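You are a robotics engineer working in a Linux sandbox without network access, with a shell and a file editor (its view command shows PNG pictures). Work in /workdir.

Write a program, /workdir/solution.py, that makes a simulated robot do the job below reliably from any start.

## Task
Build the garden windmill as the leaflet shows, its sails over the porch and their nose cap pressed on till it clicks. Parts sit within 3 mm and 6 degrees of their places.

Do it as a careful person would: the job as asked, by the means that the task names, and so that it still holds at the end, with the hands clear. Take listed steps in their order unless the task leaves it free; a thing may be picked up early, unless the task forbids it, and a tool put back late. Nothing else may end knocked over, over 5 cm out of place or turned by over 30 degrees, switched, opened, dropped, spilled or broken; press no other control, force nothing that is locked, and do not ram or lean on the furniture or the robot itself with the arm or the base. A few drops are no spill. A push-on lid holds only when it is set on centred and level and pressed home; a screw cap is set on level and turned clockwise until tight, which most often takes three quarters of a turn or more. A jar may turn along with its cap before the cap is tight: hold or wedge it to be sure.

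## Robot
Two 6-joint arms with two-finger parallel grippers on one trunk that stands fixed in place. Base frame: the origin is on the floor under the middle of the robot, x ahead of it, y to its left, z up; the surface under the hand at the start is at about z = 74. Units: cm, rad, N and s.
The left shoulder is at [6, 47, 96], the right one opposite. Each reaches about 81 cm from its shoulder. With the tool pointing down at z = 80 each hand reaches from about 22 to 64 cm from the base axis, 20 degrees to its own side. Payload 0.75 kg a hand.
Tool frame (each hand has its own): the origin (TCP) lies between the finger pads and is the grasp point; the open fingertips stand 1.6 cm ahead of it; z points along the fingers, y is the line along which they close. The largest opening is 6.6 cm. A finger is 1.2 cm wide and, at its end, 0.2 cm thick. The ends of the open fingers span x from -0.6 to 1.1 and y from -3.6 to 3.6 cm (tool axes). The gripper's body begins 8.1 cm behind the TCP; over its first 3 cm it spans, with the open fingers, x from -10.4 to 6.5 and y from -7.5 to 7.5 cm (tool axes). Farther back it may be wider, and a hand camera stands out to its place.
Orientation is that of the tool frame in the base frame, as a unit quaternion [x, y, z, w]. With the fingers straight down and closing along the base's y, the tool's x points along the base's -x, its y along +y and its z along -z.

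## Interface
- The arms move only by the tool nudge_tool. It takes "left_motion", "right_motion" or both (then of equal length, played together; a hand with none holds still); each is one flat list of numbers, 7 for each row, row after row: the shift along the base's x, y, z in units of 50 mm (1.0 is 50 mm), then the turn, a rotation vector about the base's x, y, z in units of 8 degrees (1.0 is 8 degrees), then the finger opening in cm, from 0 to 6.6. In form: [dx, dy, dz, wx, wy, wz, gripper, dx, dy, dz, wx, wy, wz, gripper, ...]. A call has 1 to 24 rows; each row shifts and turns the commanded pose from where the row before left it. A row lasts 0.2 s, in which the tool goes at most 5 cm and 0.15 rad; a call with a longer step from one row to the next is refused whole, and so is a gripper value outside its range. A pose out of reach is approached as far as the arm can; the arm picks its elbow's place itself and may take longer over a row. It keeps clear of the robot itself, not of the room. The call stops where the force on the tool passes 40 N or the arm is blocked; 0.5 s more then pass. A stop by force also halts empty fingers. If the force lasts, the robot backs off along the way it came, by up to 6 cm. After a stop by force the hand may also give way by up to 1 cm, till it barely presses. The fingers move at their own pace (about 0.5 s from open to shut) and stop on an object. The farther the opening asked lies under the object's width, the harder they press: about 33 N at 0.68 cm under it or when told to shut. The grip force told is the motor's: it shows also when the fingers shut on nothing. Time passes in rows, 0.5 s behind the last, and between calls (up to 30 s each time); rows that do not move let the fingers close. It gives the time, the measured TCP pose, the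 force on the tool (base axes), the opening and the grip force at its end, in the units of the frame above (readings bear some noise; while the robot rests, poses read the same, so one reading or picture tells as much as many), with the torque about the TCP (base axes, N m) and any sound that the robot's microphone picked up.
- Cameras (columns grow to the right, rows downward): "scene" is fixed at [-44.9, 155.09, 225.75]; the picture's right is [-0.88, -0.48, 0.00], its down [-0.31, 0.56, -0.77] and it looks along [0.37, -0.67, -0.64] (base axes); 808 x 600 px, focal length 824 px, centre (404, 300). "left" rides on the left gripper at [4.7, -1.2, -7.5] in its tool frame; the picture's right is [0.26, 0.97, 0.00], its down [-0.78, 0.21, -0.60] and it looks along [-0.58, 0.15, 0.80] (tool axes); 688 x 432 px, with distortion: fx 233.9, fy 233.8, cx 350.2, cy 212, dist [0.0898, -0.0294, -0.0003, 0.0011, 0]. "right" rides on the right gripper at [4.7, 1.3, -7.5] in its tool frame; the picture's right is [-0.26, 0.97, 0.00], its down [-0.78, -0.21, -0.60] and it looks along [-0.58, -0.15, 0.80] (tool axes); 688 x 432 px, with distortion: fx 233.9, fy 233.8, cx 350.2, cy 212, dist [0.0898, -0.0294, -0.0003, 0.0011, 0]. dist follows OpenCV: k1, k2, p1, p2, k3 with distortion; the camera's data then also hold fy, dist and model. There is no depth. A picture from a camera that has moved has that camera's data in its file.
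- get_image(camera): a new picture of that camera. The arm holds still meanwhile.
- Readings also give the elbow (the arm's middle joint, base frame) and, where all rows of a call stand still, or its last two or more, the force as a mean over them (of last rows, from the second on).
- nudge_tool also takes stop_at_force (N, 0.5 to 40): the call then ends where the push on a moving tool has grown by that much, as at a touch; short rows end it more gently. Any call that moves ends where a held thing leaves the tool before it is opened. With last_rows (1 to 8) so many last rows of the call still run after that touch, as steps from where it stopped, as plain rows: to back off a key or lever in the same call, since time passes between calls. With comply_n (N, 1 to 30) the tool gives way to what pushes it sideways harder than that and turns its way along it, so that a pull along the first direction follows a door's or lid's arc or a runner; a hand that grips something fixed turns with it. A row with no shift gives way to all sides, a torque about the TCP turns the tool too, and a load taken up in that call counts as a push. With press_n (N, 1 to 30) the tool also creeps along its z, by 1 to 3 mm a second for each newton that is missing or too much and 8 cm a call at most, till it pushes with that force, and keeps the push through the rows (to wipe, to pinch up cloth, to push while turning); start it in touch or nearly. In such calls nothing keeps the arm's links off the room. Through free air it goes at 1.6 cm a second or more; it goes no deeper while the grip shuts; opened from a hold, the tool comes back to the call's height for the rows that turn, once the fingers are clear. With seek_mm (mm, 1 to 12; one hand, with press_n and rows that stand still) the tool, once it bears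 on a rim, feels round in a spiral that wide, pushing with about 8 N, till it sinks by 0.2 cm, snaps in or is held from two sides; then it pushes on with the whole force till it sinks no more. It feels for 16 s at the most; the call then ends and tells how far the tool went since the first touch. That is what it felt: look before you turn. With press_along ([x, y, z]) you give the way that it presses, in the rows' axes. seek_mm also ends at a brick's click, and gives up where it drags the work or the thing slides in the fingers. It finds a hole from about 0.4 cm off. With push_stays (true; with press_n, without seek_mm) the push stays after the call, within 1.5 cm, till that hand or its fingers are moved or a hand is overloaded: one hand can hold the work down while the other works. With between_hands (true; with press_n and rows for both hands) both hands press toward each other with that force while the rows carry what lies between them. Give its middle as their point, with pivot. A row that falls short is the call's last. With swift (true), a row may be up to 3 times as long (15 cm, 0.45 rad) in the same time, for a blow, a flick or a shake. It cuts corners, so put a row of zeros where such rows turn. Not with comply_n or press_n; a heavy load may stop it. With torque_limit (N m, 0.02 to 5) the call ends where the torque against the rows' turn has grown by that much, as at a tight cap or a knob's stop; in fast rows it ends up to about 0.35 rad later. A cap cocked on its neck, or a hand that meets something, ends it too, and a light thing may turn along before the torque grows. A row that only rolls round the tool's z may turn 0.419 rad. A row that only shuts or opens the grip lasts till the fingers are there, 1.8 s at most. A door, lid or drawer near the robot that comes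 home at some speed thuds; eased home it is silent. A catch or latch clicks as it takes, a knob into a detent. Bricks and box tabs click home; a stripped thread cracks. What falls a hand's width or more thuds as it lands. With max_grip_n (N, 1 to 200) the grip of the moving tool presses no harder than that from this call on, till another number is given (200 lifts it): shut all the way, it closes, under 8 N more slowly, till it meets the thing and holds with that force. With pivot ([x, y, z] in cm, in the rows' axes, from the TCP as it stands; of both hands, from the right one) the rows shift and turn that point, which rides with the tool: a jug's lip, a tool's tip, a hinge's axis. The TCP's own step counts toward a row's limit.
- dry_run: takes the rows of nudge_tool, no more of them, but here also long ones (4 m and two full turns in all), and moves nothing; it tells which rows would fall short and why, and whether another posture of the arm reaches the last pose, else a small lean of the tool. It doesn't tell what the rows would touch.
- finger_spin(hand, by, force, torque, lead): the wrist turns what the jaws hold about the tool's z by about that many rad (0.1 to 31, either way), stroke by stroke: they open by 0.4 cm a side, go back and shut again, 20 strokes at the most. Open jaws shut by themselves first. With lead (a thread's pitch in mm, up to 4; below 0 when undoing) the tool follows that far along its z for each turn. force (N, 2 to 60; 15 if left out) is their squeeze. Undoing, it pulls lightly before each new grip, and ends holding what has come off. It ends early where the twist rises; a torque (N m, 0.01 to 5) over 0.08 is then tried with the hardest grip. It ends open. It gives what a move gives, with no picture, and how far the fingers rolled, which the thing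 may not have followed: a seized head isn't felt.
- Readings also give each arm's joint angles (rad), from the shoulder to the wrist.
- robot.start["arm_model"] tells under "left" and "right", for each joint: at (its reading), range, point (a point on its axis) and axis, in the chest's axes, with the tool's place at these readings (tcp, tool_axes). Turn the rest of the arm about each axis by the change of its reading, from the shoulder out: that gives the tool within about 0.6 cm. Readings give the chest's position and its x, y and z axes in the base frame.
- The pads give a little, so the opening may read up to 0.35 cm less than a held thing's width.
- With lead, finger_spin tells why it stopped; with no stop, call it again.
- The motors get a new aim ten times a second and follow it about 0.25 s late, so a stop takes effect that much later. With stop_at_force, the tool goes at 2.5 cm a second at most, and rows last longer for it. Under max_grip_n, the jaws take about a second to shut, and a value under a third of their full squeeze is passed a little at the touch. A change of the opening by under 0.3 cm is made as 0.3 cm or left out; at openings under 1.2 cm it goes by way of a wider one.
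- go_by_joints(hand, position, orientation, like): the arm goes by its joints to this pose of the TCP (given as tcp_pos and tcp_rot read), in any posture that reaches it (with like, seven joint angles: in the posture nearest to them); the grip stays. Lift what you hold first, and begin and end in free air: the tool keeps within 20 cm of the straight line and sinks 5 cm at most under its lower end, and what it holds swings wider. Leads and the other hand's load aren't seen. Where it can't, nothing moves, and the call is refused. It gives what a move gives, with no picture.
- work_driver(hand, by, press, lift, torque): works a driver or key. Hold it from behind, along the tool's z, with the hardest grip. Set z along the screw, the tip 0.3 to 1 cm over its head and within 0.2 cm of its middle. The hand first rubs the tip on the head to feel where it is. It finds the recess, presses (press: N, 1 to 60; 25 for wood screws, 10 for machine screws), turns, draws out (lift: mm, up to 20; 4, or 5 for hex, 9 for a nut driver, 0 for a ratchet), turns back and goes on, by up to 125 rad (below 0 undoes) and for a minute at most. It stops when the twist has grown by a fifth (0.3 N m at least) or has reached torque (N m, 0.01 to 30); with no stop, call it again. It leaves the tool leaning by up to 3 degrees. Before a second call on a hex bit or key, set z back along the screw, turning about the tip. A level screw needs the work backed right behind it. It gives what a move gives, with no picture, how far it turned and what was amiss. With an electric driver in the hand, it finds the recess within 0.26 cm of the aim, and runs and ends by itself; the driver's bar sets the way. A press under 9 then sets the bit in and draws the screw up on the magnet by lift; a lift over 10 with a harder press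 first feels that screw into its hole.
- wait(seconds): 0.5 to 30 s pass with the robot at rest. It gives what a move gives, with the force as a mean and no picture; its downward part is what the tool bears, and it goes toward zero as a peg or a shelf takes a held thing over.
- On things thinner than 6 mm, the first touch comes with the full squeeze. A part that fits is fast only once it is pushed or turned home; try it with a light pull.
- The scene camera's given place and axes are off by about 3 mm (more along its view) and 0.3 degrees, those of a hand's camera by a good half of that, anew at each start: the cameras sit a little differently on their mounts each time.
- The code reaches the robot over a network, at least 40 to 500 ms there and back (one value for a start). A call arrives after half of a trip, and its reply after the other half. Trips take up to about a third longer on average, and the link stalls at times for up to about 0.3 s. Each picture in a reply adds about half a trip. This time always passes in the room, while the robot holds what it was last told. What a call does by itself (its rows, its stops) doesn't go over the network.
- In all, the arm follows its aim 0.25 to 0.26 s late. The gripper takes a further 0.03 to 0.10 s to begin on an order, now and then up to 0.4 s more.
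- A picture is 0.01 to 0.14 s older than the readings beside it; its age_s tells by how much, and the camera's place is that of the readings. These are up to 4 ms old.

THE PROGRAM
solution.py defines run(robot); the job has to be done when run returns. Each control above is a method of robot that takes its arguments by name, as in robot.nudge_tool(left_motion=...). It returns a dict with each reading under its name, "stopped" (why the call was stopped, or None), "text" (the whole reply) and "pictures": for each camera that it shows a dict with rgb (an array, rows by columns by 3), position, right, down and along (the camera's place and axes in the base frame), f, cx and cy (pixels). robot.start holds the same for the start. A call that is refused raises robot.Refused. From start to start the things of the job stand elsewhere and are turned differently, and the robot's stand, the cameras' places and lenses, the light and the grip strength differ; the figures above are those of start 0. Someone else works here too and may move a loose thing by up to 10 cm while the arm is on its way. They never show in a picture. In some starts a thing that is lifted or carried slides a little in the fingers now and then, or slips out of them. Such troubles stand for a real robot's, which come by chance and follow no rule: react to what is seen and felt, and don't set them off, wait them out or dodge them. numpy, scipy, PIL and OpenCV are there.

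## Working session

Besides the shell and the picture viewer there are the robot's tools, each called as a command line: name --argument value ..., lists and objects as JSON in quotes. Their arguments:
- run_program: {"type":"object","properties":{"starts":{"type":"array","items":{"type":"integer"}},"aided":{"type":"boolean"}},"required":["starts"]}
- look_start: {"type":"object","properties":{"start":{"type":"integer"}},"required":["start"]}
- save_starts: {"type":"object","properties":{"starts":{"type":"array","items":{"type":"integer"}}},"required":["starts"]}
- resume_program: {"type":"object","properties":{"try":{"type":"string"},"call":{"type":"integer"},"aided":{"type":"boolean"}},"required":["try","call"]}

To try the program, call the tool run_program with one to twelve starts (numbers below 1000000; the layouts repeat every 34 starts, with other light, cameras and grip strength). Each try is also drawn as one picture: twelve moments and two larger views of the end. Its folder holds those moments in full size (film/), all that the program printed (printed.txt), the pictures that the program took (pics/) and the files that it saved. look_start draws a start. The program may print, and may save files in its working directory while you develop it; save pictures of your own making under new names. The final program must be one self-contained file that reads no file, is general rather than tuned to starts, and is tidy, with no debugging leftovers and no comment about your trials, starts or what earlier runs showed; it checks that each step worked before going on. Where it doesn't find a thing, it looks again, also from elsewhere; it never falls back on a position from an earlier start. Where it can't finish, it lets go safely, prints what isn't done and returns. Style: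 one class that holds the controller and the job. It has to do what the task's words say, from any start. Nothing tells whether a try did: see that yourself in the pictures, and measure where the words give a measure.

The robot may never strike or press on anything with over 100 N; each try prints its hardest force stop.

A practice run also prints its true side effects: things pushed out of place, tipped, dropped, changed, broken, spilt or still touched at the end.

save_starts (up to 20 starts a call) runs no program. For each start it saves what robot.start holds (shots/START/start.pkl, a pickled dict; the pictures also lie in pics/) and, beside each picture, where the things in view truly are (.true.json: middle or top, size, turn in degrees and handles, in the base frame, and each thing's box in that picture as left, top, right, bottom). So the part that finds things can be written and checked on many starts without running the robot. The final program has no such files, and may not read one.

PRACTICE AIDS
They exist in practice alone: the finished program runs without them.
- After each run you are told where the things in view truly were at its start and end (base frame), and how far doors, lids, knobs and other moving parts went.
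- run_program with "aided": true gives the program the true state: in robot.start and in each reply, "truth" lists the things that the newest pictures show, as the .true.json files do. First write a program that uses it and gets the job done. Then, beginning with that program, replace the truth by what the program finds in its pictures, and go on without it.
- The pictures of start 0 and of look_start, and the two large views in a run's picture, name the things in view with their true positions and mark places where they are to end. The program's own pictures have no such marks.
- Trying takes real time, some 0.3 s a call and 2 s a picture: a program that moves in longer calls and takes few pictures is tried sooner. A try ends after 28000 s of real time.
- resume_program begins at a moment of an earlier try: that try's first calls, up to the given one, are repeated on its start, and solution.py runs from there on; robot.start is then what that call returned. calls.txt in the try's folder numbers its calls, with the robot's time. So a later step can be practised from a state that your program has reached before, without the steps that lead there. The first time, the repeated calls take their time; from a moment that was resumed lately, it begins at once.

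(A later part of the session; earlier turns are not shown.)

```bash
cd /workdir && cat src/c_arm.py src/f_motion.py; sed -n 266,278p src/h_job.py
```

```text
# ---------------------------------------------------------------- the arm

SHOULDERS = dict(left=move(6, 47, 96), right=move(6, -47, 96))
JOINT_SIGNS = dict(left=np.array([-1, 1, 1, -1, 1, -1]), right=np.ones(6))
JOINT_AXES = (Z, Y, Y, Z, Y, Z)
LINKS = (move(), move(), move(5.955, 0, 30), move(z=30), move(), move(z=19.97))
JOINT_LOW = np.array([-2.0, -0.9, 0.45, -2.95, 0.28, -2.95])
JOINT_HIGH = np.array([2.0, 1.22, 2.75, 2.95, 2.0, 2.95])
REACH = 60.0
STIFFNESS = np.array([175, 400, 330, 57, 150, 12.7]) * 100
RUN_UP = np.array([4, 8, 10, 10, 10, 10]) / 1000
PARKED = np.array([0.0, -0.45, 1.9, 0.0, 1.2, 0.0])
PLATFORM = solid_set([(box(-25, 17.9, -62, 62, 76.8, 84.1), "iron"), (box(-99, -8, -30, 30, 84, 199), "iron")]
                     + [(box(-2, 14, y - 8, y + 8, 83, 101), "iron") for y in (47, -47)], 50)


def joint_frames(joints):
    """The frame behind each joint, from the shoulder; the last is the tool's."""
    frames = [np.eye(4)]
    for j in range(6):
        frames.append(frames[-1] @ LINKS[j] @ spin(JOINT_AXES[j], joints[..., j]))
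    return frames[1:]


def solve_joints(pose):
    """Joint angles for tool poses given from the shoulder; out of reach, the arm comes out straight."""
    x, y, z = np.moveaxis(place_of(pose) - 19.97 * pose[..., :3, Z], -1, 0)
    upper, crook = np.hypot(5.955, 30), np.arctan2(5.955, 30)
    bend = np.arccos(np.clip((x * x + y * y + z * z - upper ** 2 - 900) / (60 * upper), -1, 1))
    waist = np.arctan2(y, x)
    lift = np.arctan2(np.hypot(x, y), z) - np.arctan2(30 * np.sin(bend), upper + 30 * np.cos(bend)) - crook
    wrist = spin(Y, -lift - bend - crook) @ spin(Z, -waist) @ pose
    return np.stack([waist, lift, bend + crook, np.arctan2(wrist[..., Y, Z], wrist[..., X, Z]),
                     np.arccos(np.clip(wrist[..., Z, Z], -1, 1)), np.arctan2(wrist[..., Z, Y], -wrist[..., Z, X])], -1)


def joint_motion(joints, axes):
    """How each joint moves axes that ride with the tool and are given from the shoulder."""
    return np.transpose([adjoint(inv(axes) @ frame)[:, 3 + axis] for frame, axis in zip(joint_frames(joints), JOINT_AXES)])


def tool_steps(track):
    """The shifts and turns of the tool from each posture to the next."""
    poses = joint_frames(track)[-1]
    turns = Rotation.from_matrix(poses[1:, :3, :3] @ np.swapaxes(poses[:-1, :3, :3], 1, 2))
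    return np.diff(place_of(poses), axis=0), turns.as_rotvec()


def strides(track, shift, turn):
    """How many steps of at most this shift and turn it takes from each posture to the next."""
    shifts, turns = tool_steps(track)
    return np.max([length(shifts) / shift, length(turns) / turn, np.abs(np.diff(track, axis=0)).max(1) / turn], axis=0)


def resample(track, marks, wanted):
    return np.transpose([np.interp(wanted, marks, column) for column in np.transpose(track)])


def joint_room(joints):
    """How far the joint nearest to an end of its working range is from it."""
    return np.minimum(joints - JOINT_LOW, JOINT_HIGH - joints).min(-1)


def aims_for(joints, ways, push):
    """The aims that bring the joints there against gravity and friction, the pads bearing with a force and moment.

    Each joint comes the way given; a way of 0 leaves it at rest.
    """
    frames = joint_frames(joints)
    elbow, wrist, pads = place_of(frames[2]), place_of(frames[3]), place_of(frames[5] @ PAD)
    hand = place_of(frames[5] @ move(-1.5, 0, -10.5)) - wrist
    weight = 0.081 * elbow + 0.119 * wrist + 0.074 * hand
    shoulder, roll, pitch = ((np.cross(lever, -UP) * frames[j][..., :3, JOINT_AXES[j]]).sum(-1)
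                             for j, lever in ((1, weight), (3, 0.074 * hand), (4, 0.074 * hand)))
    sag = np.stack(np.broadcast_arrays(0, 3 + 2.95 * shoulder, 6.5, 9 * roll, 6 * pitch, 0), -1)
    play = np.stack(np.broadcast_arrays(3.2, 10.3 + 1.5 * shoulder, 8.5, 4, 4, 4), -1)
    torques = np.stack([((np.cross(pads - place_of(frame), push[:3]) + push[3:]) * frame[..., :3, axis]).sum(-1)
                        for frame, axis in zip(frames, JOINT_AXES)], -1)
    return joints + (ways * play - sag) / 1000 + torques / STIFFNESS


FINGER = np.array([(x, 0.11 * (1.4 - z) + outer * thickness, z) for outer in (0, 1) for x, z, thickness in (
    (-0.1, 1.55, 0.25), (0.92, 1.55, 0.25), (2.3, -5.2, 2.1), (-2.6, -5.2, 2.1))])
KNUCKLE = prism([(1.9, -3.6), (2.8, -4.8), (2.8, -5.5), (2.2, -7.3), (-2.2, -7.3), (-2.7, -5.3)], 0.65, 3.0)
JAW = solid_set([(FINGER + np.sign(FINGER - (0.4, 0, 0)) * (0.08, 0, 0.08), "hole"), (KNUCKLE, "hole")], 50)
FINGER_POINTS = np.vstack([FINGER, solid_set([(FINGER, "iron")], 0.7).points, KNUCKLE,
                           np.linspace(FINGER[4:6].mean(0), FINGER[6:].mean(0), 8)])
HAND_BALLS = np.array(
    [(0, y, -9.9, 2.0) for y in (-5.8, -3, 0, 3, 5.8)] + [(5.0, y, -8.6, 1.7) for y in (-1.2, 1.2)]
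    + [(3, 0, -10.5, 2.2), (-4.5, 0, -12.5, 2.6)] + [(-8, y, z, 2.7) for y in (-1, 1) for z in (-10.6, -13)]
    + [(x, y, -8.9, 0.9) for x in (-0.9, 0.9) for y in (-6.8, 6.8)] + [(-3, 0, -9.7, 1.8)]
    + [(0, 0, z, 3.6) for z in (-13, -16.5, -20)])
FOREARM_BALLS = np.array([(0, 0, z, 3.6) for z in np.arange(-30, 0, 4.3)])


def jaw_points(points, opening):
    return np.vstack([(points + (0, opening / 2, 0)) * (1, side, 1) for side in (1, -1)])


def hand_balls(opening, spare=0):
    """Centres and radii of balls that stand for the gripper and a margin round it, in the tool's axes."""
    fingers = jaw_points(FINGER_POINTS, opening)
    return np.vstack([np.c_[fingers, (0.06 + 0.02 * spare) * (1.55 - fingers[:, Z])], HAND_BALLS + (0, 0, 0, 0.5 + 0.15 * spare)])


def finger_balls(opening):
    """A few balls that enclose the fingers."""
    return np.array([(0, side * (opening / 2 + y), z, radius) for side in (1, -1)
                     for y, z, radius in ((0.2, 0.6, 1.2), (0.8, -2, 2), (1.6, -5.5, 2.9))])


def drawn_back(tools, out, distance):
    """Tool poses moved midway between this direction and their own way back."""
    return shifted(tools, distance * unit(unit(out) - tools[..., :3, Z]))


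def drag_way(here, there):
    """The first few stances by which the foot is dragged toward another.

    In a turn on the spot its friction would twist the jaws open, so it is kept sliding to and fro while it turns.
    """
    change = stance_change(here, there)
    count = int(max(length(change[:2]) / 3.5, abs(change[2]) / 0.13)) + 1
    sway = np.sqrt(max(0, (18 * change[2]) ** 2 - length(change[:2]) ** 2)) / count / 2
    shares, sides = (np.arange(count) + 0.5) / count, (-1.0) ** np.arange(count)
    between = np.outer(shares, change) + np.outer(sides, sway * unit(np.cross(change + 0.01, UP)))
    return here + np.vstack([0 * change, between, change])[:8]


def fits_in(offsets, blur):
    """The chance that a part goes into its opening when it is this far off."""
    return (0.5 - 0.5 * np.tanh((np.abs(offsets) - 0.07) / blur)).prod(-1)


def load_balls(thing, pose):
    points = np.vstack([thing.bulk.corners, thing.bulk.points])
    points = np.vstack([points, thing.middle + (points[::3] - thing.middle) * (0.5, 0.5, 1)])
    return np.c_[apply(pose, points), np.zeros(len(points))]


def gaps(centres, radii, obstacles, far=3.0):
    """For each set of balls, how near it comes to a (solids, pose) of the list; at most `far`."""
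    gap = np.full(len(centres), far)
    low, high = centres - (radii + far)[:, None], centres + (radii + far)[:, None]
    lowest, highest = low.min(1), high.max(1)
    for solids, pose in obstacles:
        corners = apply(pose, solids.corners)
        sets = np.flatnonzero(((highest > corners.min(0)) & (lowest < corners.max(0))).all(-1))
        rows, balls = np.nonzero(((high[sets] > corners.min(0)) & (low[sets] < corners.max(0))).all(-1))
        if len(rows):
            np.minimum.at(gap, sets[rows], distance_to(solids, apply(inv(pose), centres[sets[rows], balls])) - radii[balls])
    return gap


    # ------------------------------------------------------------ moving

    def note(self, reply):
        """Takes in the readings of a reply; the TCP's place refines the rounded joint angles."""
        for hand, arm in self.arms.items():
            joints = np.delete(reply[f"{hand}_joint angles"], 2) * JOINT_SIGNS[hand]
            tcp = place_of(joint_frames(joints)[-1])
            rest = reply[f"{hand}_tcp_pos"] - place_of(SHOULDERS[hand]) - tcp
            self.set_joints(hand, joints + np.linalg.pinv(joint_motion(joints, move(*tcp))[:3]) @ rest)
            arm.width = reply[f"{hand}_grip_width"]
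        self.snapped |= self.mounted("red") and any(sound in reply["text"] for sound in ("snap", "click"))
        return reply

    def aims(self, hand, joints, ways):
        arm = self.arms[hand]
        return aims_for(joints, ways, arm.push + (0, 0, self.parts[arm.load].model.weight if arm.load else 0, 0, 0, 0))

    def check_move(self, hands, reply):
        """Raises if a move was cut short, or if something holds a hand back that isn't meant to push."""
        if reply["stopped"] or any("out of reach" in key for key in reply):
            for arm in self.arms.values():
                arm.aim, arm.in_step = arm.joints, False
            raise RuntimeError(f"the move was cut short ({reply['stopped'] or 'out of reach'})")
        for hand in hands:
            arm = self.arms[hand]
            due = np.clip(arm.joints, *(arm.joints + arm.aim - self.aims(hand, arm.joints, way) for way in (1, -1)))
            if length(place_of(self.tool(hand, due) - self.tool(hand))) > 1.5 and not arm.push.any():
                arm.in_step = False
                raise RuntimeError(f"the {hand} hand has met something")
        return reply

    def drive(self, **aims):
        """Sends the aims of one arm's joints, or of both arms', as rows."""
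        tracks = {hand: np.vstack([self.arms[hand].aim, rows]) for hand, rows in aims.items()}
        cuts = np.ceil(np.max([strides(track, 4.5, 0.14) for track in tracks.values()], axis=0) + 1e-9)
        times = np.cumsum(np.r_[0, np.repeat(1 / cuts, cuts.astype(int))])
        for first in range(0, len(times) - 1, 24):
            orders = {}
            for hand, track in tracks.items():
                track = resample(track, np.arange(len(track)), times[first:first + 25])
                shifts, turns = tool_steps(track)
                self.arms[hand].aim = track[-1]
                rows = np.c_[shifts / 5, turns / (8 * DEG), np.full(len(shifts), self.arms[hand].opening)]
                orders[f"{hand}_motion"] = rows.ravel().tolist()
            reply = self.check_move(aims, self.note(self.robot.nudge_tool(**orders)))
        return reply

    def set_aim(self, hand, aim):
        """Sets the aims of the joints exactly, or by rows where the robot declines that."""
        pose, arm = SHOULDERS[hand] @ joint_frames(aim)[-1], self.arms[hand]
        try:
            reply = self.note(self.robot.go_by_joints(
                hand=hand, position=place_of(pose).tolist(), orientation=Rotation.from_matrix(pose[:3, :3]).as_quat().tolist(),
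                like=np.insert(aim * JOINT_SIGNS[hand], 2, 0).tolist()))
        except self.robot.Refused as why:
            self.trace("refused", why)
            return self.drive(**{hand: [aim]})
        arm.aim, arm.in_step = aim, True
        return self.check_move([hand], reply)

    def set_jaws(self, hand, opening):
        arm = self.arms[hand]
        if opening != arm.opening or opening > arm.width + 0.5:
            arm.opening = opening
            self.drive(**{hand: [arm.aim]})

    def posture(self, hand, tool):
        joints = self.joints_for(hand, tool)
        if np.min(joint_room(joints)) < -0.1:
            raise RuntimeError("a pose is out of reach")
        return joints

    def follow(self, hand, postures, pace):
        """Goes through these postures at so many cm a row, starting and ending gently."""
        arm = self.arms[hand]
        if not arm.in_step:
            self.set_aim(hand, self.aims(hand, arm.joints, 0))
        track = np.vstack([arm.joints, postures])
        marks = np.cumsum(np.r_[0, strides(track, pace, 0.13) + 1e-9])
        speeds = np.ones(int(marks[-1]) + 2)
        speeds[[0, -1]] = 0.5
        track = resample(track, marks, np.cumsum(np.r_[0, speeds]) * marks[-1] / speeds.sum())
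        ways = np.clip(np.diff(track, axis=0) / 0.0005, -1, 1)
        arm.parked = False
        return self.drive(**{hand: self.aims(hand, track, np.vstack([0.8 * ways[0], ways]))})

    def glide(self, hand, tool, pace=1.0):
        """Takes the tool straight to this pose."""
        start = self.tool(hand) @ PAD
        way = start @ twist(np.linspace(0, untwist(inv(start) @ tool @ PAD), 13)[1:]) @ inv(PAD)
        return self.follow(hand, self.posture(hand, way), pace)

    def back_off(self, hand, ends, pace=1.0):
        """Takes the tool straight to the first of these poses that is within reach, if any."""
        usable = joint_room(self.joints_for(hand, np.array(ends))) > -0.09
        if usable.any():
            self.glide(hand, ends[usable.argmax()], pace)

    def edge_to(self, hand, joints, straight=False):
        """A short, exact move. To go straight after a turn of direction, it first takes up the friction."""
        start = self.arms[hand].joints
        ways = np.clip((joints - start) / 0.001, -1, 1)
        if straight:
            self.set_aim(hand, self.aims(hand, start, 0.7 * ways))
        return self.set_aim(hand, self.aims(hand, joints, ways))

    def poise(self, hand, tool, back):
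        """Brings the tool exactly to a pose in free air, every joint coming from the side that `back` lies on."""
        goal = self.posture(hand, tool)
        away = self.posture(hand, shifted(tool, back)) - goal
        self.edge_to(hand, goal + np.copysign(np.maximum(np.abs(away), RUN_UP), away))
        self.edge_to(hand, goal)

        raise RuntimeError(f"the {name} does not go in")

    def squeeze(self, hand, give):
        """Pushes the hands toward each other along the shaft, ever harder, till the nose clicks or they have closed in by `give`."""
        other, along = OTHER[hand], -self.entry(SEATS["nose"])[:3, Z]
        homes, trims = {side: self.tool(side) for side in HANDS}, dict.fromkeys(HANDS, 0)
        force, felt, rise = 0.0, 0.0, 2.0
        for turn in range(60):
            gone = {side: place_of(self.tool(side) - homes[side]) for side in HANDS}
            sunk = (gone[hand] - gone[other]) @ along
            self.trace("press", force, sunk, gone[hand] @ self.pose_of("roof")[:3, :3], gone[other] @ self.pose_of("roof")[:3, :3], felt)
            if self.snapped or turn > 35 or felt > 34 or sunk > give:
                rise = -6.0
```

```bash
cd /workdir && sed -n 1,260p src/e_belief.py
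```

```text
# ---------------------------------------------------------------- the job

def seat_on(base, pose, rim, lead=np.eye(4), aside=(0, 0), yields=False, hinge=None, drop=0, enough=0.25,
            play=(0.03, 0.03, 0.015, 0.002, 0.002, 0.016)):
    """A part's place on another.

    The part comes in against the z of `lead`, which are axes on it, from a start that may lie aside, and may first
    touch `rim` short of its place. A base that yields gives way to a light push, maybe by tipping about the x of
    `hinge`. The part goes the last `drop` by its own weight, and counts as in from `enough` on. `play` is how loosely
    it sits.
    """
    return Bag(on=base, pose=pose, rim=rim, lead=lead, start=np.r_[aside, rim + 2], yields=yields, hinge=hinge,
               short=drop + 0.1 * yields, enough=enough, play=play)


def spot_at(pose):
    return seat_on(None, pose, 0.1, level_axes(pose), enough=0.45, play=(0.3, 0.3, 0.02, 0.002, 0.002, 0.05))


STOREYS = ["large", "medium", "small"]
SAILS = ["cream", "red"]
FIXTURES = ["rack", "block", "leaflet"]
FITTINGS = ["porch", "finial"] + RAILINGS
STEPS = ["porch", "deck"] + RAILINGS + STOREYS + ["floor", "shaft", "roof", "cream", "red", "nose", "finial"]
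SEATS = dict(
    porch=seat_on("foot", move(0, -5.775, 1.42), 0.5, aside=(0, -1.8), play=(0.05, 0.05, 0.015, 0.002, 0.002, 0.025)),
    deck=seat_on("foot", move(z=5.8), 1.4), large=seat_on("deck", move(z=1.8), 1.4),
    medium=seat_on("large", move(z=4.4), 1.4), small=seat_on("medium", move(z=4.2), 1.4),
    floor=seat_on("small", move(z=4.0), 1.4),
    shaft=seat_on("floor", move(0, 2.85, 2.6) @ spin(X, np.pi / 2), 0.8, move(0, -0.8, 3.5) @ spin(X, -np.pi / 2),
                  play=(0.05, 0.05, 0.02, 0.006, 0.01, 0.015)),
    roof=seat_on("floor", move(z=1.8), 1.6, play=(0.06, 0.06, 0.02, 0.003, 0.003, 0.012)),
    cream=seat_on("shaft", move(z=7.6), 3.3, yields=True, play=(0.03, 0.03, 0.08, 0.03, 0.03, 0.03)),
    red=seat_on("shaft", upright(0, 0, 8.8, np.pi / 2), 2.1, yields=True, play=(0.03, 0.03, 0.08, 0.03, 0.03, 0.04)),
    finial=seat_on("roof", move(0, -0.1, 3.0), 1.1, drop=0.3, enough=0.55, play=(0.05, 0.05, 0.03, 0.03, 0.03, 0.03)),
    nose=seat_on("shaft", move(z=10.0), 0.9, yields=True, enough=0.45, play=(0.03, 0.03, 0.05, 0.02, 0.02, 0.02)),
    **{name: seat_on("deck", turn @ move(0, -7.7, 0.8), 0.77, yields=True, hinge=turn @ move(y=-4.8), enough=0.3,
                     play=(0.025, 0.025, 0.015, 0.02, 0.002, 0.008))
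       for name, turn in zip(RAILINGS, spin(Z, np.arange(8) * np.pi / 4))})
HOLDERS = dict(
    shaft=seat_on("block", move(z=0.6), 2.6, play=(0.05, 0.05, 0.02, 0.025, 0.025, 0.03)),
    **{name: seat_on("rack", place, 0.7, play=(0.05, 0.03, 0.02, 0.01, 0.005, 0.01))
       for name, place in zip(RAILINGS, RACK_PLACES)})
LOOKALIKES = dict(foot=4, deck=2, porch=2, floor=2, roof=2, large=2, medium=2, small=2)
SEARCH_ORDER = ["red", "leaflet", "deck", "rack", "cream", "floor", *STOREYS, "roof", "block", "porch", "finial", "nose"]
OUTLOOKS = ((30, 13, -15, -5), (40, 13, -15, 4), (50, 14, -18, 17), (52, 38, -15, 15), (42, 42, -15, 3), (30, 42, -15, -5))
YARD = solid_set([(lathe(12, (21, 0), (21, 9)), "slab")], 50)
SHED_WALL = solid_set([(box(-99, 99, -99, -TABLE_HALF[Y] - 4, 0, 99), "rack")], 99)
SCRAPE = np.array([1, 1, 8])
DRAG = 8.0
PATIENCE = 12
FOUND = 0.25
SURE = 0.47
DETOUR = 2.0
STAND_OFF = 3.5
LIFT = 3.5
SLIP = (0.3, 0.03, 0.3, 0.03, 0.15, 0.02)
NUDGE = (0.5, 0.5, 0.02, 0.002, 0.002, 0.12)
TIP = (0.03, 0.05, 0.03, 0.1, 0.015, 0.005)
JOLT = (0.4, 0.4, 0.3, 0.08, 0.08, 0.1)

ARM_DOUBTS = dict(base=(0.35, 0.35, 0.35, 0.007, 0.007, 0.007), offsets=(0.015, 0.015, 0.015, 0.045, 0.04, 0.045),
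                  mount=(0.17, 0.17, 0.35, 0.003, 0.003, 0.003), sway=(0.025, 0.025, 0.025, 0.002, 0.002, 0.002))
ON_TABLE = (1.5, 1.5, 0.02, 0.002, 0.002, 0.2)


class Windmill:
    """The controller and the job."""

    def __init__(self, robot):
        self.robot = robot
        self.random = np.random.default_rng(0)
        self.parts, self.arms, self.reversible, self.table = {}, {}, {}, None
        self.unsure, self.failures, self.reviewed, self.sited, self.snapped = [], [], None, False, False
        names = [(hand, kind) for hand in HANDS for kind in ARM_DOUBTS] + ["foot"] + STEPS + FIXTURES
        self.slots = {name: slice(6 * k, 6 * k + 6) for k, name in enumerate(names)}
        self.doubt = np.zeros((6 * len(names), 6 * len(names)))
        for hand in HANDS:
            joints = np.delete(robot.start["arm_model"][hand]["at"], 2) * JOINT_SIGNS[hand]
            mount = inv(SHOULDERS[hand] @ joint_frames(joints)[-1]) @ camera_pose(robot.start["pictures"][hand])
            self.arms[hand] = Bag(base=SHOULDERS[hand], offsets=np.zeros(6), mount=mount, sway=np.eye(4),
                                  told_mount=mount, joints=joints, aim=joints, in_step=False, parked=False,
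                                  opening=WIDEST, width=WIDEST, load=None, grip=None, origin=None, tries=0,
                                  push=np.zeros(6))
        self.doubt_arms()

    # ------------------------------------------------------------ what is believed to be where

    def doubt_arms(self):
        for hand in HANDS:
            for kind, spread in ARM_DOUBTS.items():
                self.tie((hand, kind), np.diag(np.square(spread)))

    def tie(self, name, noise, source=None):
        """Makes the error of a state that of `source`, a linear map of all errors, plus noise."""
        slot = self.slots[name]
        source = np.zeros((6, len(self.doubt))) if source is None else source
        shared = source @ self.doubt
        self.doubt[slot], self.doubt[:, slot] = shared, shared.T
        self.doubt[slot, slot] = shared @ source.T + noise

    def loosen(self, name, spread, axes=np.eye(4)):
        """Allows that a part, with what rests on it, has moved by about this much, in axes given from its own."""
        root = np.zeros((len(self.doubt), 6))
        for other in self.pile(name):
            root[self.slots[other]] = adjoint(inv(self.pose_of(other)) @ self.pose_of(name) @ axes) * spread
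        self.doubt += root @ root.T

    def pile(self, name):
        """A part and all that rests on it."""
        return [name] + [top for other, part in self.parts.items() if part.on == name for top in self.pile(other)]

    def pass_to(self, name, hand):
        """Takes a part to ride with this hand from now on, or with none."""
        part, pose, motion = self.parts[name], self.pose_of(name), self.part_motion(name)
        self.arms[hand or part.hand].load = hand and name
        if hand:
            pose, motion = inv(self.camera(hand)) @ pose, motion - self.hand_motion(hand, pose)
            part.on = part.seat = None
        part.pose, part.hand = pose, hand
        self.tie(name, 0, motion)

    def enter(self, name, pose, spread, on=None, axes=np.eye(4)):
        """Takes a part to be at this pose, resting on another part or else on the table."""
        source = adjoint(inv(pose) @ self.pose_of(on)) @ self.part_motion(on) if on else None
        self.parts[name] = Bag(model=MODELS[name], pose=pose, hand=None, on=on, seat=None)
        self.tie(name, 0, source)
        self.loosen(name, spread, axes)

    def set_down(self, name, pose, spread):
        """Takes a part to rest at about this pose, on the table or on or against a pair of sails that lies there."""
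        corners = apply(pose, MODELS[name].corners)
        sole = corners[corners[:, Z] < corners[:, Z].min() + 0.05]
        on, level, heights = None, 0, np.array([0.39, 0.6, 1.2])
        for sails in self.parts.keys() & SAILS if name in ("finial", "nose") else ():
            probes = np.r_[sole.mean(0)[:2], TABLE - 0.1] + np.outer(heights, UP)
            away = distance_to(MODELS[sails].bulk, apply(inv(self.pose_of(sails)), probes))
            if away.min() < 1.5:
                on, level = sails, max(level, *heights * (away < 0.05))
        self.enter(name, shifted(pose, (TABLE + level - sole[:, Z].min()) * UP),
                   (spread, spread, 0.2 if on else 0.02, 0.002, 0.002, 0.08), axes=inv(pose) @ move(*sole.mean(0)))
        self.parts[name].on = on

    def chain(self, name):
        """A part and those that bear it, as far as they sit in seats."""
        return [name] + (self.chain(self.parts[name].on) if self.parts[name].seat else [])

    def seat(self, name, seat):
        """Takes a part to sit in a seat, as loosely as that lets it."""
        self.enter(name, self.seat_pose(seat), seat.play, seat.on, seat.lead)
        self.parts[name].seat = seat

    def mounted(self, name):
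        return name in self.parts and self.parts[name].seat is SEATS.get(name, False)

    def aloft(self, name):
        return name in SEATS and self.pose_of(name)[Z, 3] > TABLE + (1.3 if name in ("finial", "nose", *HOLDERS) else 0.3)

    def settle(self):
        """Takes the parts of the mill to have sunk back into their seats after a touch, where their play lets them lie."""
        seats = {name: self.parts[name].seat for name in self.pile("foot") if self.parts[name].seat}
        offs = [self.off_seat(name, seat) * (1, 1, 0, 0, 0, 1) for name, seat in seats.items()]
        for (name, seat), off in zip(seats.items(), offs):
            self.seat(name, seat)
            self.parts[name].pose = self.entry(seat) @ twist(np.clip(off / seat.play, -1.5, 1.5) * seat.play) @ inv(seat.lead)

    def allow_lean(self, seat):
        """Allows that the parts under a seat have given way a little to a push."""
        for base in self.chain(seat.on):
            tilt = 0.01 if self.parts[base].seat else 0
            self.loosen(base, (0.02, 0.02, 0.04, tilt, tilt, 0.007))

    def seat_pose(self, seat):
        return self.pose_of(seat.on) @ seat.pose if seat.on else seat.pose

    def entry(self, seat):
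        """Axes at the end of a part's way into a seat; z points back along that way."""
        return self.seat_pose(seat) @ seat.lead

    def off_seat(self, name, seat):
        """The twist by which a part lies off a seat, in the axes of its entry."""
        return untwist(inv(self.entry(seat)) @ self.pose_of(name) @ seat.lead)

    def entered(self, name, seat):
        """Whether a part is at least part of the way into a seat."""
        off = self.off_seat(name, seat)
        return length(off[:2]) < 0.5 and length(off[3:]) < 0.2 and -0.5 < off[Z] < seat.rim + 0.4

    def upset_of(self, name):
        """The part at the bottom of those that bear this one, and how it may have been disturbed."""
        base = self.chain(name)[-1]
        return {base: (JOLT if self.parts[base].on else NUDGE, level_axes(self.pose_of(base)))}

    def set_joints(self, hand, joints):
        """Notes a new posture; the part of the arm's error that depends on posture fades with the change."""
        arm, slot = self.arms[hand], self.slots[hand, "sway"]
        kept = np.exp(-length(joints - arm.joints) / 0.6)
        arm.joints, arm.sway = joints, twist(kept * untwist(arm.sway))
        self.tie((hand, "sway"), (1 - kept ** 2) * np.diag(np.square(ARM_DOUBTS["sway"])),
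                 kept * np.eye(len(self.doubt))[slot])

    def tool(self, hand, joints=None):
        arm = self.arms[hand]
        return arm.base @ joint_frames((arm.joints if joints is None else joints) + arm.offsets)[-1] @ arm.sway

    def camera(self, hand, joints=None):
        return self.tool(hand, joints) @ self.arms[hand].mount

    def joints_for(self, hand, tool):
        arm = self.arms[hand]
        return solve_joints(inv(arm.base) @ tool @ inv(arm.sway)) - arm.offsets

    def pose_of(self, name):
        """A part's pose in the base frame; that of a held part is kept from the hand's camera."""
        part = self.parts[name]
        return self.camera(part.hand) @ part.pose if part.hand else part.pose

    def hand_motion(self, hand, pose):
        """How all errors move a pose that rides with the hand's camera, in that pose's axes."""
        arm, motion, into = self.arms[hand], np.zeros((6, len(self.doubt))), inv(pose)
        for kind, axes in (("base", arm.base), ("sway", self.tool(hand)), ("mount", self.camera(hand))):
            motion[:, self.slots[hand, kind]] = adjoint(into @ axes)
        motion[:, self.slots[hand, "offsets"]] = joint_motion(arm.joints + arm.offsets, inv(arm.base) @ pose)
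        return motion

    def part_motion(self, name):
        """How all errors move a part, in its own axes."""
        hand = self.parts[name].hand
        motion = self.hand_motion(hand, self.pose_of(name)) if hand else np.zeros((6, len(self.doubt)))
        motion[:, self.slots[name]] = np.eye(6)
        return motion

    def correct(self, motion, information, pull):
        """The Kalman update for evidence about the twist that `motion` maps the errors to."""
        shared = self.doubt @ motion.T
        gain = shared @ inv(np.eye(len(motion)) + information @ motion @ shared)
        self.doubt -= gain @ information @ shared.T
        self.doubt = (self.doubt + self.doubt.T) / 2
        steps = (gain @ pull).reshape(-1, 6)
        for name, step, change in zip(self.slots, steps, twist(steps)):
            if name in self.parts:
                self.parts[name].pose = self.parts[name].pose @ change
            elif isinstance(name, tuple):
                arm, kind = vars(self.arms[name[0]]), name[1]
                arm[kind] = arm[kind] + step if kind == "offsets" else arm[kind] @ change

    # ------------------------------------------------------------ seeing

    def snap(self, hand):
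        """A new picture from a hand's camera, with the fingers masked."""
        arm = self.arms[hand]
        view = develop(self.robot.get_image(camera=hand)["pictures"][hand])
        self.set_joints(hand, solve_joints(inv(SHOULDERS[hand]) @ view.pose @ inv(arm.told_mount)))
        view.hand, view.joints, view.pose, view.whole = hand, arm.joints, self.camera(hand), view.free.copy()
        view.jaws, arm.view = self.jaws(view.pose), view
        for corners in (FINGER, KNUCKLE):
            for jaw in np.split(jaw_points(corners, arm.width), 2):
                blank_out(view, view.free, apply(inv(arm.mount), jaw), 5)
        return view
```

```bash
cd /workdir && sed -n 261,490p src/e_belief.py
```

```text
    def jaws(self, camera):
        """All four fingers as bodies, in a camera's axes."""
        return [(JAW, inv(camera) @ self.tool(hand) @ np.diag([1, side, 1, 1]) @ move(y=arm.width / 2))
                for hand, arm in self.arms.items() for side in (1, -1)]

    def recall(self, view):
        """Puts the belief about an arm into the posture in which it took this picture."""
        self.set_joints(view.hand, view.joints)
        view.pose = self.camera(view.hand)

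    def scene(self, view, thing, pose, but=None):
        """A thing at this pose and, behind it in the list, the parts that may overlap it in the picture."""
        into = inv(view.pose)
        bodies = [(thing, into @ pose)]
        bodies += [(part.model, into @ self.pose_of(name)) for name, part in self.parts.items() if name != but]
        bodies += view.jaws
        boxes = [project(view, apply(at, solids.corners)) for solids, at in bodies]
        return [body for body, corners in zip(bodies, boxes)
                if (corners.min(0) <= boxes[0].max(0)).all() and (corners.max(0) >= boxes[0].min(0)).all()]

    def scene_of(self, view, name):
        return self.scene(view, MODELS[name], self.pose_of(name), name)

    def observe(self, view, name, guess=None, upset=None):
        """Fits a part to a picture and, if it is found there, learns from it. Gives the fit or None.

        An upset is a spread and axes by which the part may have moved; it counts if the picture clearly says so.
        """
        view.pose, pose = self.camera(view.hand), self.pose_of(name)
        if self.parts[name].hand == view.hand:
            view = changed(view, free=view.whole)
        motion = self.part_motion(name) - self.hand_motion(view.hand, pose)
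        noise = self.fit_noise(view, self.parts[name].model, pose)
        spread, bodies = motion @ self.doubt @ motion.T + noise, self.scene_of(view, name)
        if guess is None:
            fit = fit_body(view, bodies, spread, self.random)
        else:
            fit = fit_body(view, [(self.parts[name].model, guess)], 100 * noise, self.random)
            fit.pull += fit.information @ untwist(inv(pose) @ view.pose @ guess)
        moved, least = 0, 1.3 * support(fit) + 0.7 if fit else 0
        for scale in (0.3, 1, 1) if upset else ():
            root = adjoint(upset[1]) * upset[0] * scale
            other = fit_body(view, bodies, spread + root @ root.T, self.random)
            if other and other.quality > 0.29 and support(other) > least:
                fit, moved, least = other, scale, 1.1 * support(other)
        part = self.parts[name]
        if upset and (part.hand or part.on) and fit and fit.quality <= FOUND:
            jump = far_fit(view, bodies, spread, upset, 2 * support(fit) + 10, self.random)
            if jump is not None:
                self.trace("jump", name, untwist(inv(upset[1]) @ jump @ upset[1]))
                part.pose = part.pose @ jump
                self.loosen(name, np.multiply(upset[0], 2), inv(jump) @ upset[1])
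                return self.observe(view, name)
        if moved:
            self.trace("upset", name, moved, fit.step, support(fit))
            self.loosen(name, np.multiply(upset[0], moved), upset[1])
        if fit:
            fit.found = fit.quality > FOUND
            if fit.found:
                damping = inv(np.eye(6) + fit.information @ noise)
                self.correct(motion, damping @ fit.information, damping @ fit.pull)
        return fit

    def look(self, hand, **upsets):
        """Takes a picture and learns from every part in it, the largest first and those that may have moved last."""
        view, ranks = self.snap(hand), {}
        for name, part in self.parts.items():
            points = apply(inv(view.pose) @ self.pose_of(name), part.model.bulk.points)
            pixels = project(view, points)
            pixels = pixels[lookup(view.whole if part.hand else view.free, pixels) > 0]
            if len(pixels) > 2 and name != "leaflet" and length(points).min() < 45:
                ranks[name] = bool(upsets.keys() & self.chain(name)), name not in upsets, -length(np.ptp(pixels, axis=0))
        view.fits = {name: self.observe(view, name, upset=upsets.get(name)) for name in sorted(ranks, key=ranks.get)}
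        view.found = [name for name, fit in view.fits.items() if fit and fit.found]
        return view

    def pin(self, motion, off, spread):
        """Learns that a twist, believed to be `off`, is in fact nil within this spread."""
        information = np.diag(np.power(spread, -2.0))
        self.correct(motion, information, -information @ off)

    @staticmethod
    def fit_noise(view, thing, pose):
        """The error that a fit keeps however many edges it has, from blur and flaws of the model."""
        sight = place_of(inv(pose) @ view.pose) - thing.middle
        across = 0.004 + 0.1 * length(sight) / view.f
        noise = np.diag(np.repeat([across ** 2, (0.001 + 0.7 * across / thing.radius) ** 2], 3))
        noise[:3, :3] += np.outer(sight, sight) * (0.7 * across / thing.radius) ** 2
        return adjoint(move(*thing.middle)) @ noise @ adjoint(move(*thing.middle)).T

    def mark_claimed(self, views, under=()):
        """Marks what known parts account for; those named as `under` count as ground to stand on."""
        for view in views:
            view.pose, view.unclaimed, view.ground = self.camera(view.hand, view.joints), view.free.copy(), view.wood.copy()
            for name, part in self.parts.items():
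                mask = np.ones_like(view.free) if name in under else view.unclaimed
                for corners, _ in part.model.bulk.shapes:
                    blank_out(view, mask, apply(inv(view.pose) @ self.pose_of(name), corners), 1)
                for paint in np.unique(part.model.paints, axis=0) if name in under else ():
                    like = likeness(view, view.tone[mask == 0], paint, np.float32(1))
                    view.ground[mask == 0] = np.maximum(view.ground[mask == 0], like)

    def on_table(self, points, margin=0.5):
        return (np.abs(apply(inv(self.table), points)) < TABLE_HALF - margin)[..., :2].all(-1)

    def judge(self, found, thing, rest=np.eye(4), slack=1.5):
        """Fits a thing to the pictures near a pose that its colours suggest; gives the merit of that find."""
        root = adjoint(inv(rest)) * (0.3, 0.3, 0.15, 0.01, 0.01, 0.02 + 0.2 / thing.radius) * slack
        fits = [fit_body(view, self.scene(view, thing, found.pose), root @ root.T, self.random)
                for view in found.views]
        found.fits, found.rest = [fit for fit in fits if fit], rest
        counts = np.array([len(fit.weights) for fit in found.fits])
        found.merit = counts @ [fit.quality for fit in found.fits] / (20 + counts.sum()) + 0.5 * found.score * counts.any()
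        self.trace("cand", thing.key, place_of(found.pose), yaw_of(found.pose) / DEG, found.score, found.merit, found.pose[Z, Z])
        return found.merit

    def locate(self, views, thing, allowed, rests=(np.eye(4),), slack=1.5):
        """The best place on the table for a thing by colours and edges, or None if there is no good one."""
        best = None
        for rest in rests:
            for rank, found in enumerate(search(views, thing, rest, self.random, allowed)):
                if rank >= (4 if best and best.merit > SURE else 10):
                    break
                if found.score > 0.01 and self.judge(found, thing, rest, slack) > (best.merit if best else 0.27):
                    best = found
        if best:
            step = max(best.fits, key=lambda fit: fit.quality * fit.weights.sum()).step
            best.pose = standing(stance_of(best.pose @ twist(step) @ inv(best.rest))) @ best.rest
        return best

    def locate_fallen(self, views, thing, last, home):
        """The best pose for a thing that has fallen from `last`: home in its seat, or on other things and maybe aslant."""
        chart, finds = relief(self.obstacles(), place_of(last)), []
        bodies = [(part.model, part.pose) for part in self.parts.values()]
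        for view in views:
            view.ground, view.unclaimed = as_expected(view, bodies), view.free
        guesses = [search_fallen(views, thing, last, chart, self.random) for _ in range(5)] + [home, last] * 2
        for pose in [*guesses, *tumbled(thing, np.repeat(guesses, 6, axis=0), chart, 0.35, self.random)]:
            spread = np.diag(np.square(JOLT))
            for view in self.random.permutation(views):
                fit = fit_body(view, self.scene(view, thing, pose), spread, self.random)
                if fit and fit.quality > FOUND:
                    pose, spread = pose @ twist(fit.step), inv(inv(spread) + 0.002 * fit.information)
            found = Bag(pose=pose, views=views, score=np.mean([match(view, templates(thing), pose[None]) for view in views]))
            if found.score > 0.01 and sunk_in(chart, thing, pose) < 0.9 and self.judge(found, thing, slack=0.5) > SURE:
                finds.append(found)
        return max(finds, key=lambda found: sum(map(support, found.fits)), default=None)

    def learn_from(self, views, names):
        """Learns from pictures of a round that the arms have just ended."""
        for view in views:
            self.recall(view)
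            for name in names:
                self.observe(view, name)
        for view in views:
            self.recall(self.arms[view.hand].view)

    def face_right_way(self, views, name):
        """Turns the belief about a nearly symmetric part the way the colours say, and notes if they leave doubt."""
        turns = LOOKALIKES[name]
        ways, misses = spin(Z, np.arange(turns) * 2 * np.pi / (turns * MODELS[name].turns)), 0
        for view in views:
            view.pose = self.camera(view.hand, view.joints)
            (thing, pose), *others = self.scene_of(view, name)
            misses += mismatches(view, [[(thing, pose @ way)] + others for way in ways], apply(pose, thing.corners))
        self.relabel(name, ways[misses.argmin()])
        self.reversible[name] = np.diff(np.sort(misses))[0] < 90
        self.trace("facing", name, misses - misses.min())

    def relabel(self, name, turn):
        """Gives a part new axes, as where a turn leaves it the same."""
        self.parts[name].pose = self.parts[name].pose @ turn
        self.tie(name, 0, adjoint(inv(turn)) @ np.eye(len(self.doubt))[self.slots[name]])

    def anchor_cameras(self, views):
        """Finds the foot with each hand's camera, which sets the arms' geometry roughly right."""
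        self.mark_claimed(views)
        sightings = []
        for hand in HANDS:
            finds = [self.locate([view], MODELS["foot"], ahead, slack=3) for view in views if view.hand == hand]
            found = max(filter(None, finds), key=lambda found: found.merit * len(found.fits[0].weights) ** 0.3)
            sightings.append((found.views[0], inv(found.views[0].pose) @ found.pose))
        pose = sightings[0][0].pose @ sightings[0][1]
        for _ in range(2):
            self.doubt_arms()
            self.enter("foot", standing(stance_of(pose)), np.multiply(ON_TABLE, (4, 4, 1, 1, 1, 1)))
            for view, seen in sightings:
                self.recall(view)
                quarters = round((yaw_of(pose) - yaw_of(view.pose @ seen)) / (np.pi / 2))
                self.observe(view, "foot", seen @ spin(Z, quarters * np.pi / 2))
            self.learn_from(views, ["foot"])
            pose = self.pose_of("foot")
        self.mark_claimed(views)
        self.table = find_table(views)

    def discover(self, views, name, allowed, fallen=False):
        """Looks for a thing in the pictures and enters it anew, with whatever sits on it."""
        seats = {other: seat for other, seat in HOLDERS.items() if seat.on == name}
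        known = dict(self.parts)
        if name in known:
            seats = {other: known[other].seat for other in self.pile(name)[1:] if self.chain(other)[-1] == name}
        self.parts = {other: part for other, part in known.items() if other not in (name, *seats)}
        self.mark_claimed(views, under=SAILS if name in ("finial", "nose") else ())
        thing = laden(name, seats)
        found = self.locate(views, thing, allowed, [np.eye(4), *TOPPLED.get(name, [])], 6 if name == "leaflet" else 1.5)
        perched = fallen and self.locate_fallen(views, thing, known[name].pose, self.seat_pose(SEATS[name]))
        self.parts = known
        if perched and found:
            apart = place_of(perched.pose - found.pose)
            perched = apart[Z] > 0.3 and (length(apart) < 2 or perched.merit > found.merit + 0.1) and perched
        if perched:
            found = perched
            self.enter(name, found.pose, np.multiply(JOLT, 0.4))
        elif found:
            self.set_down(name, found.pose, 3 if name == "leaflet" else 0.3)
            if name in LOOKALIKES and not seats:
                self.face_right_way(found.views, name)
        if found:
            for other, seat in seats.items():
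                self.seat(other, seat)
            self.learn_from(found.views, [name, *seats])
        return found

    def trace(self, *what):
        pass
```

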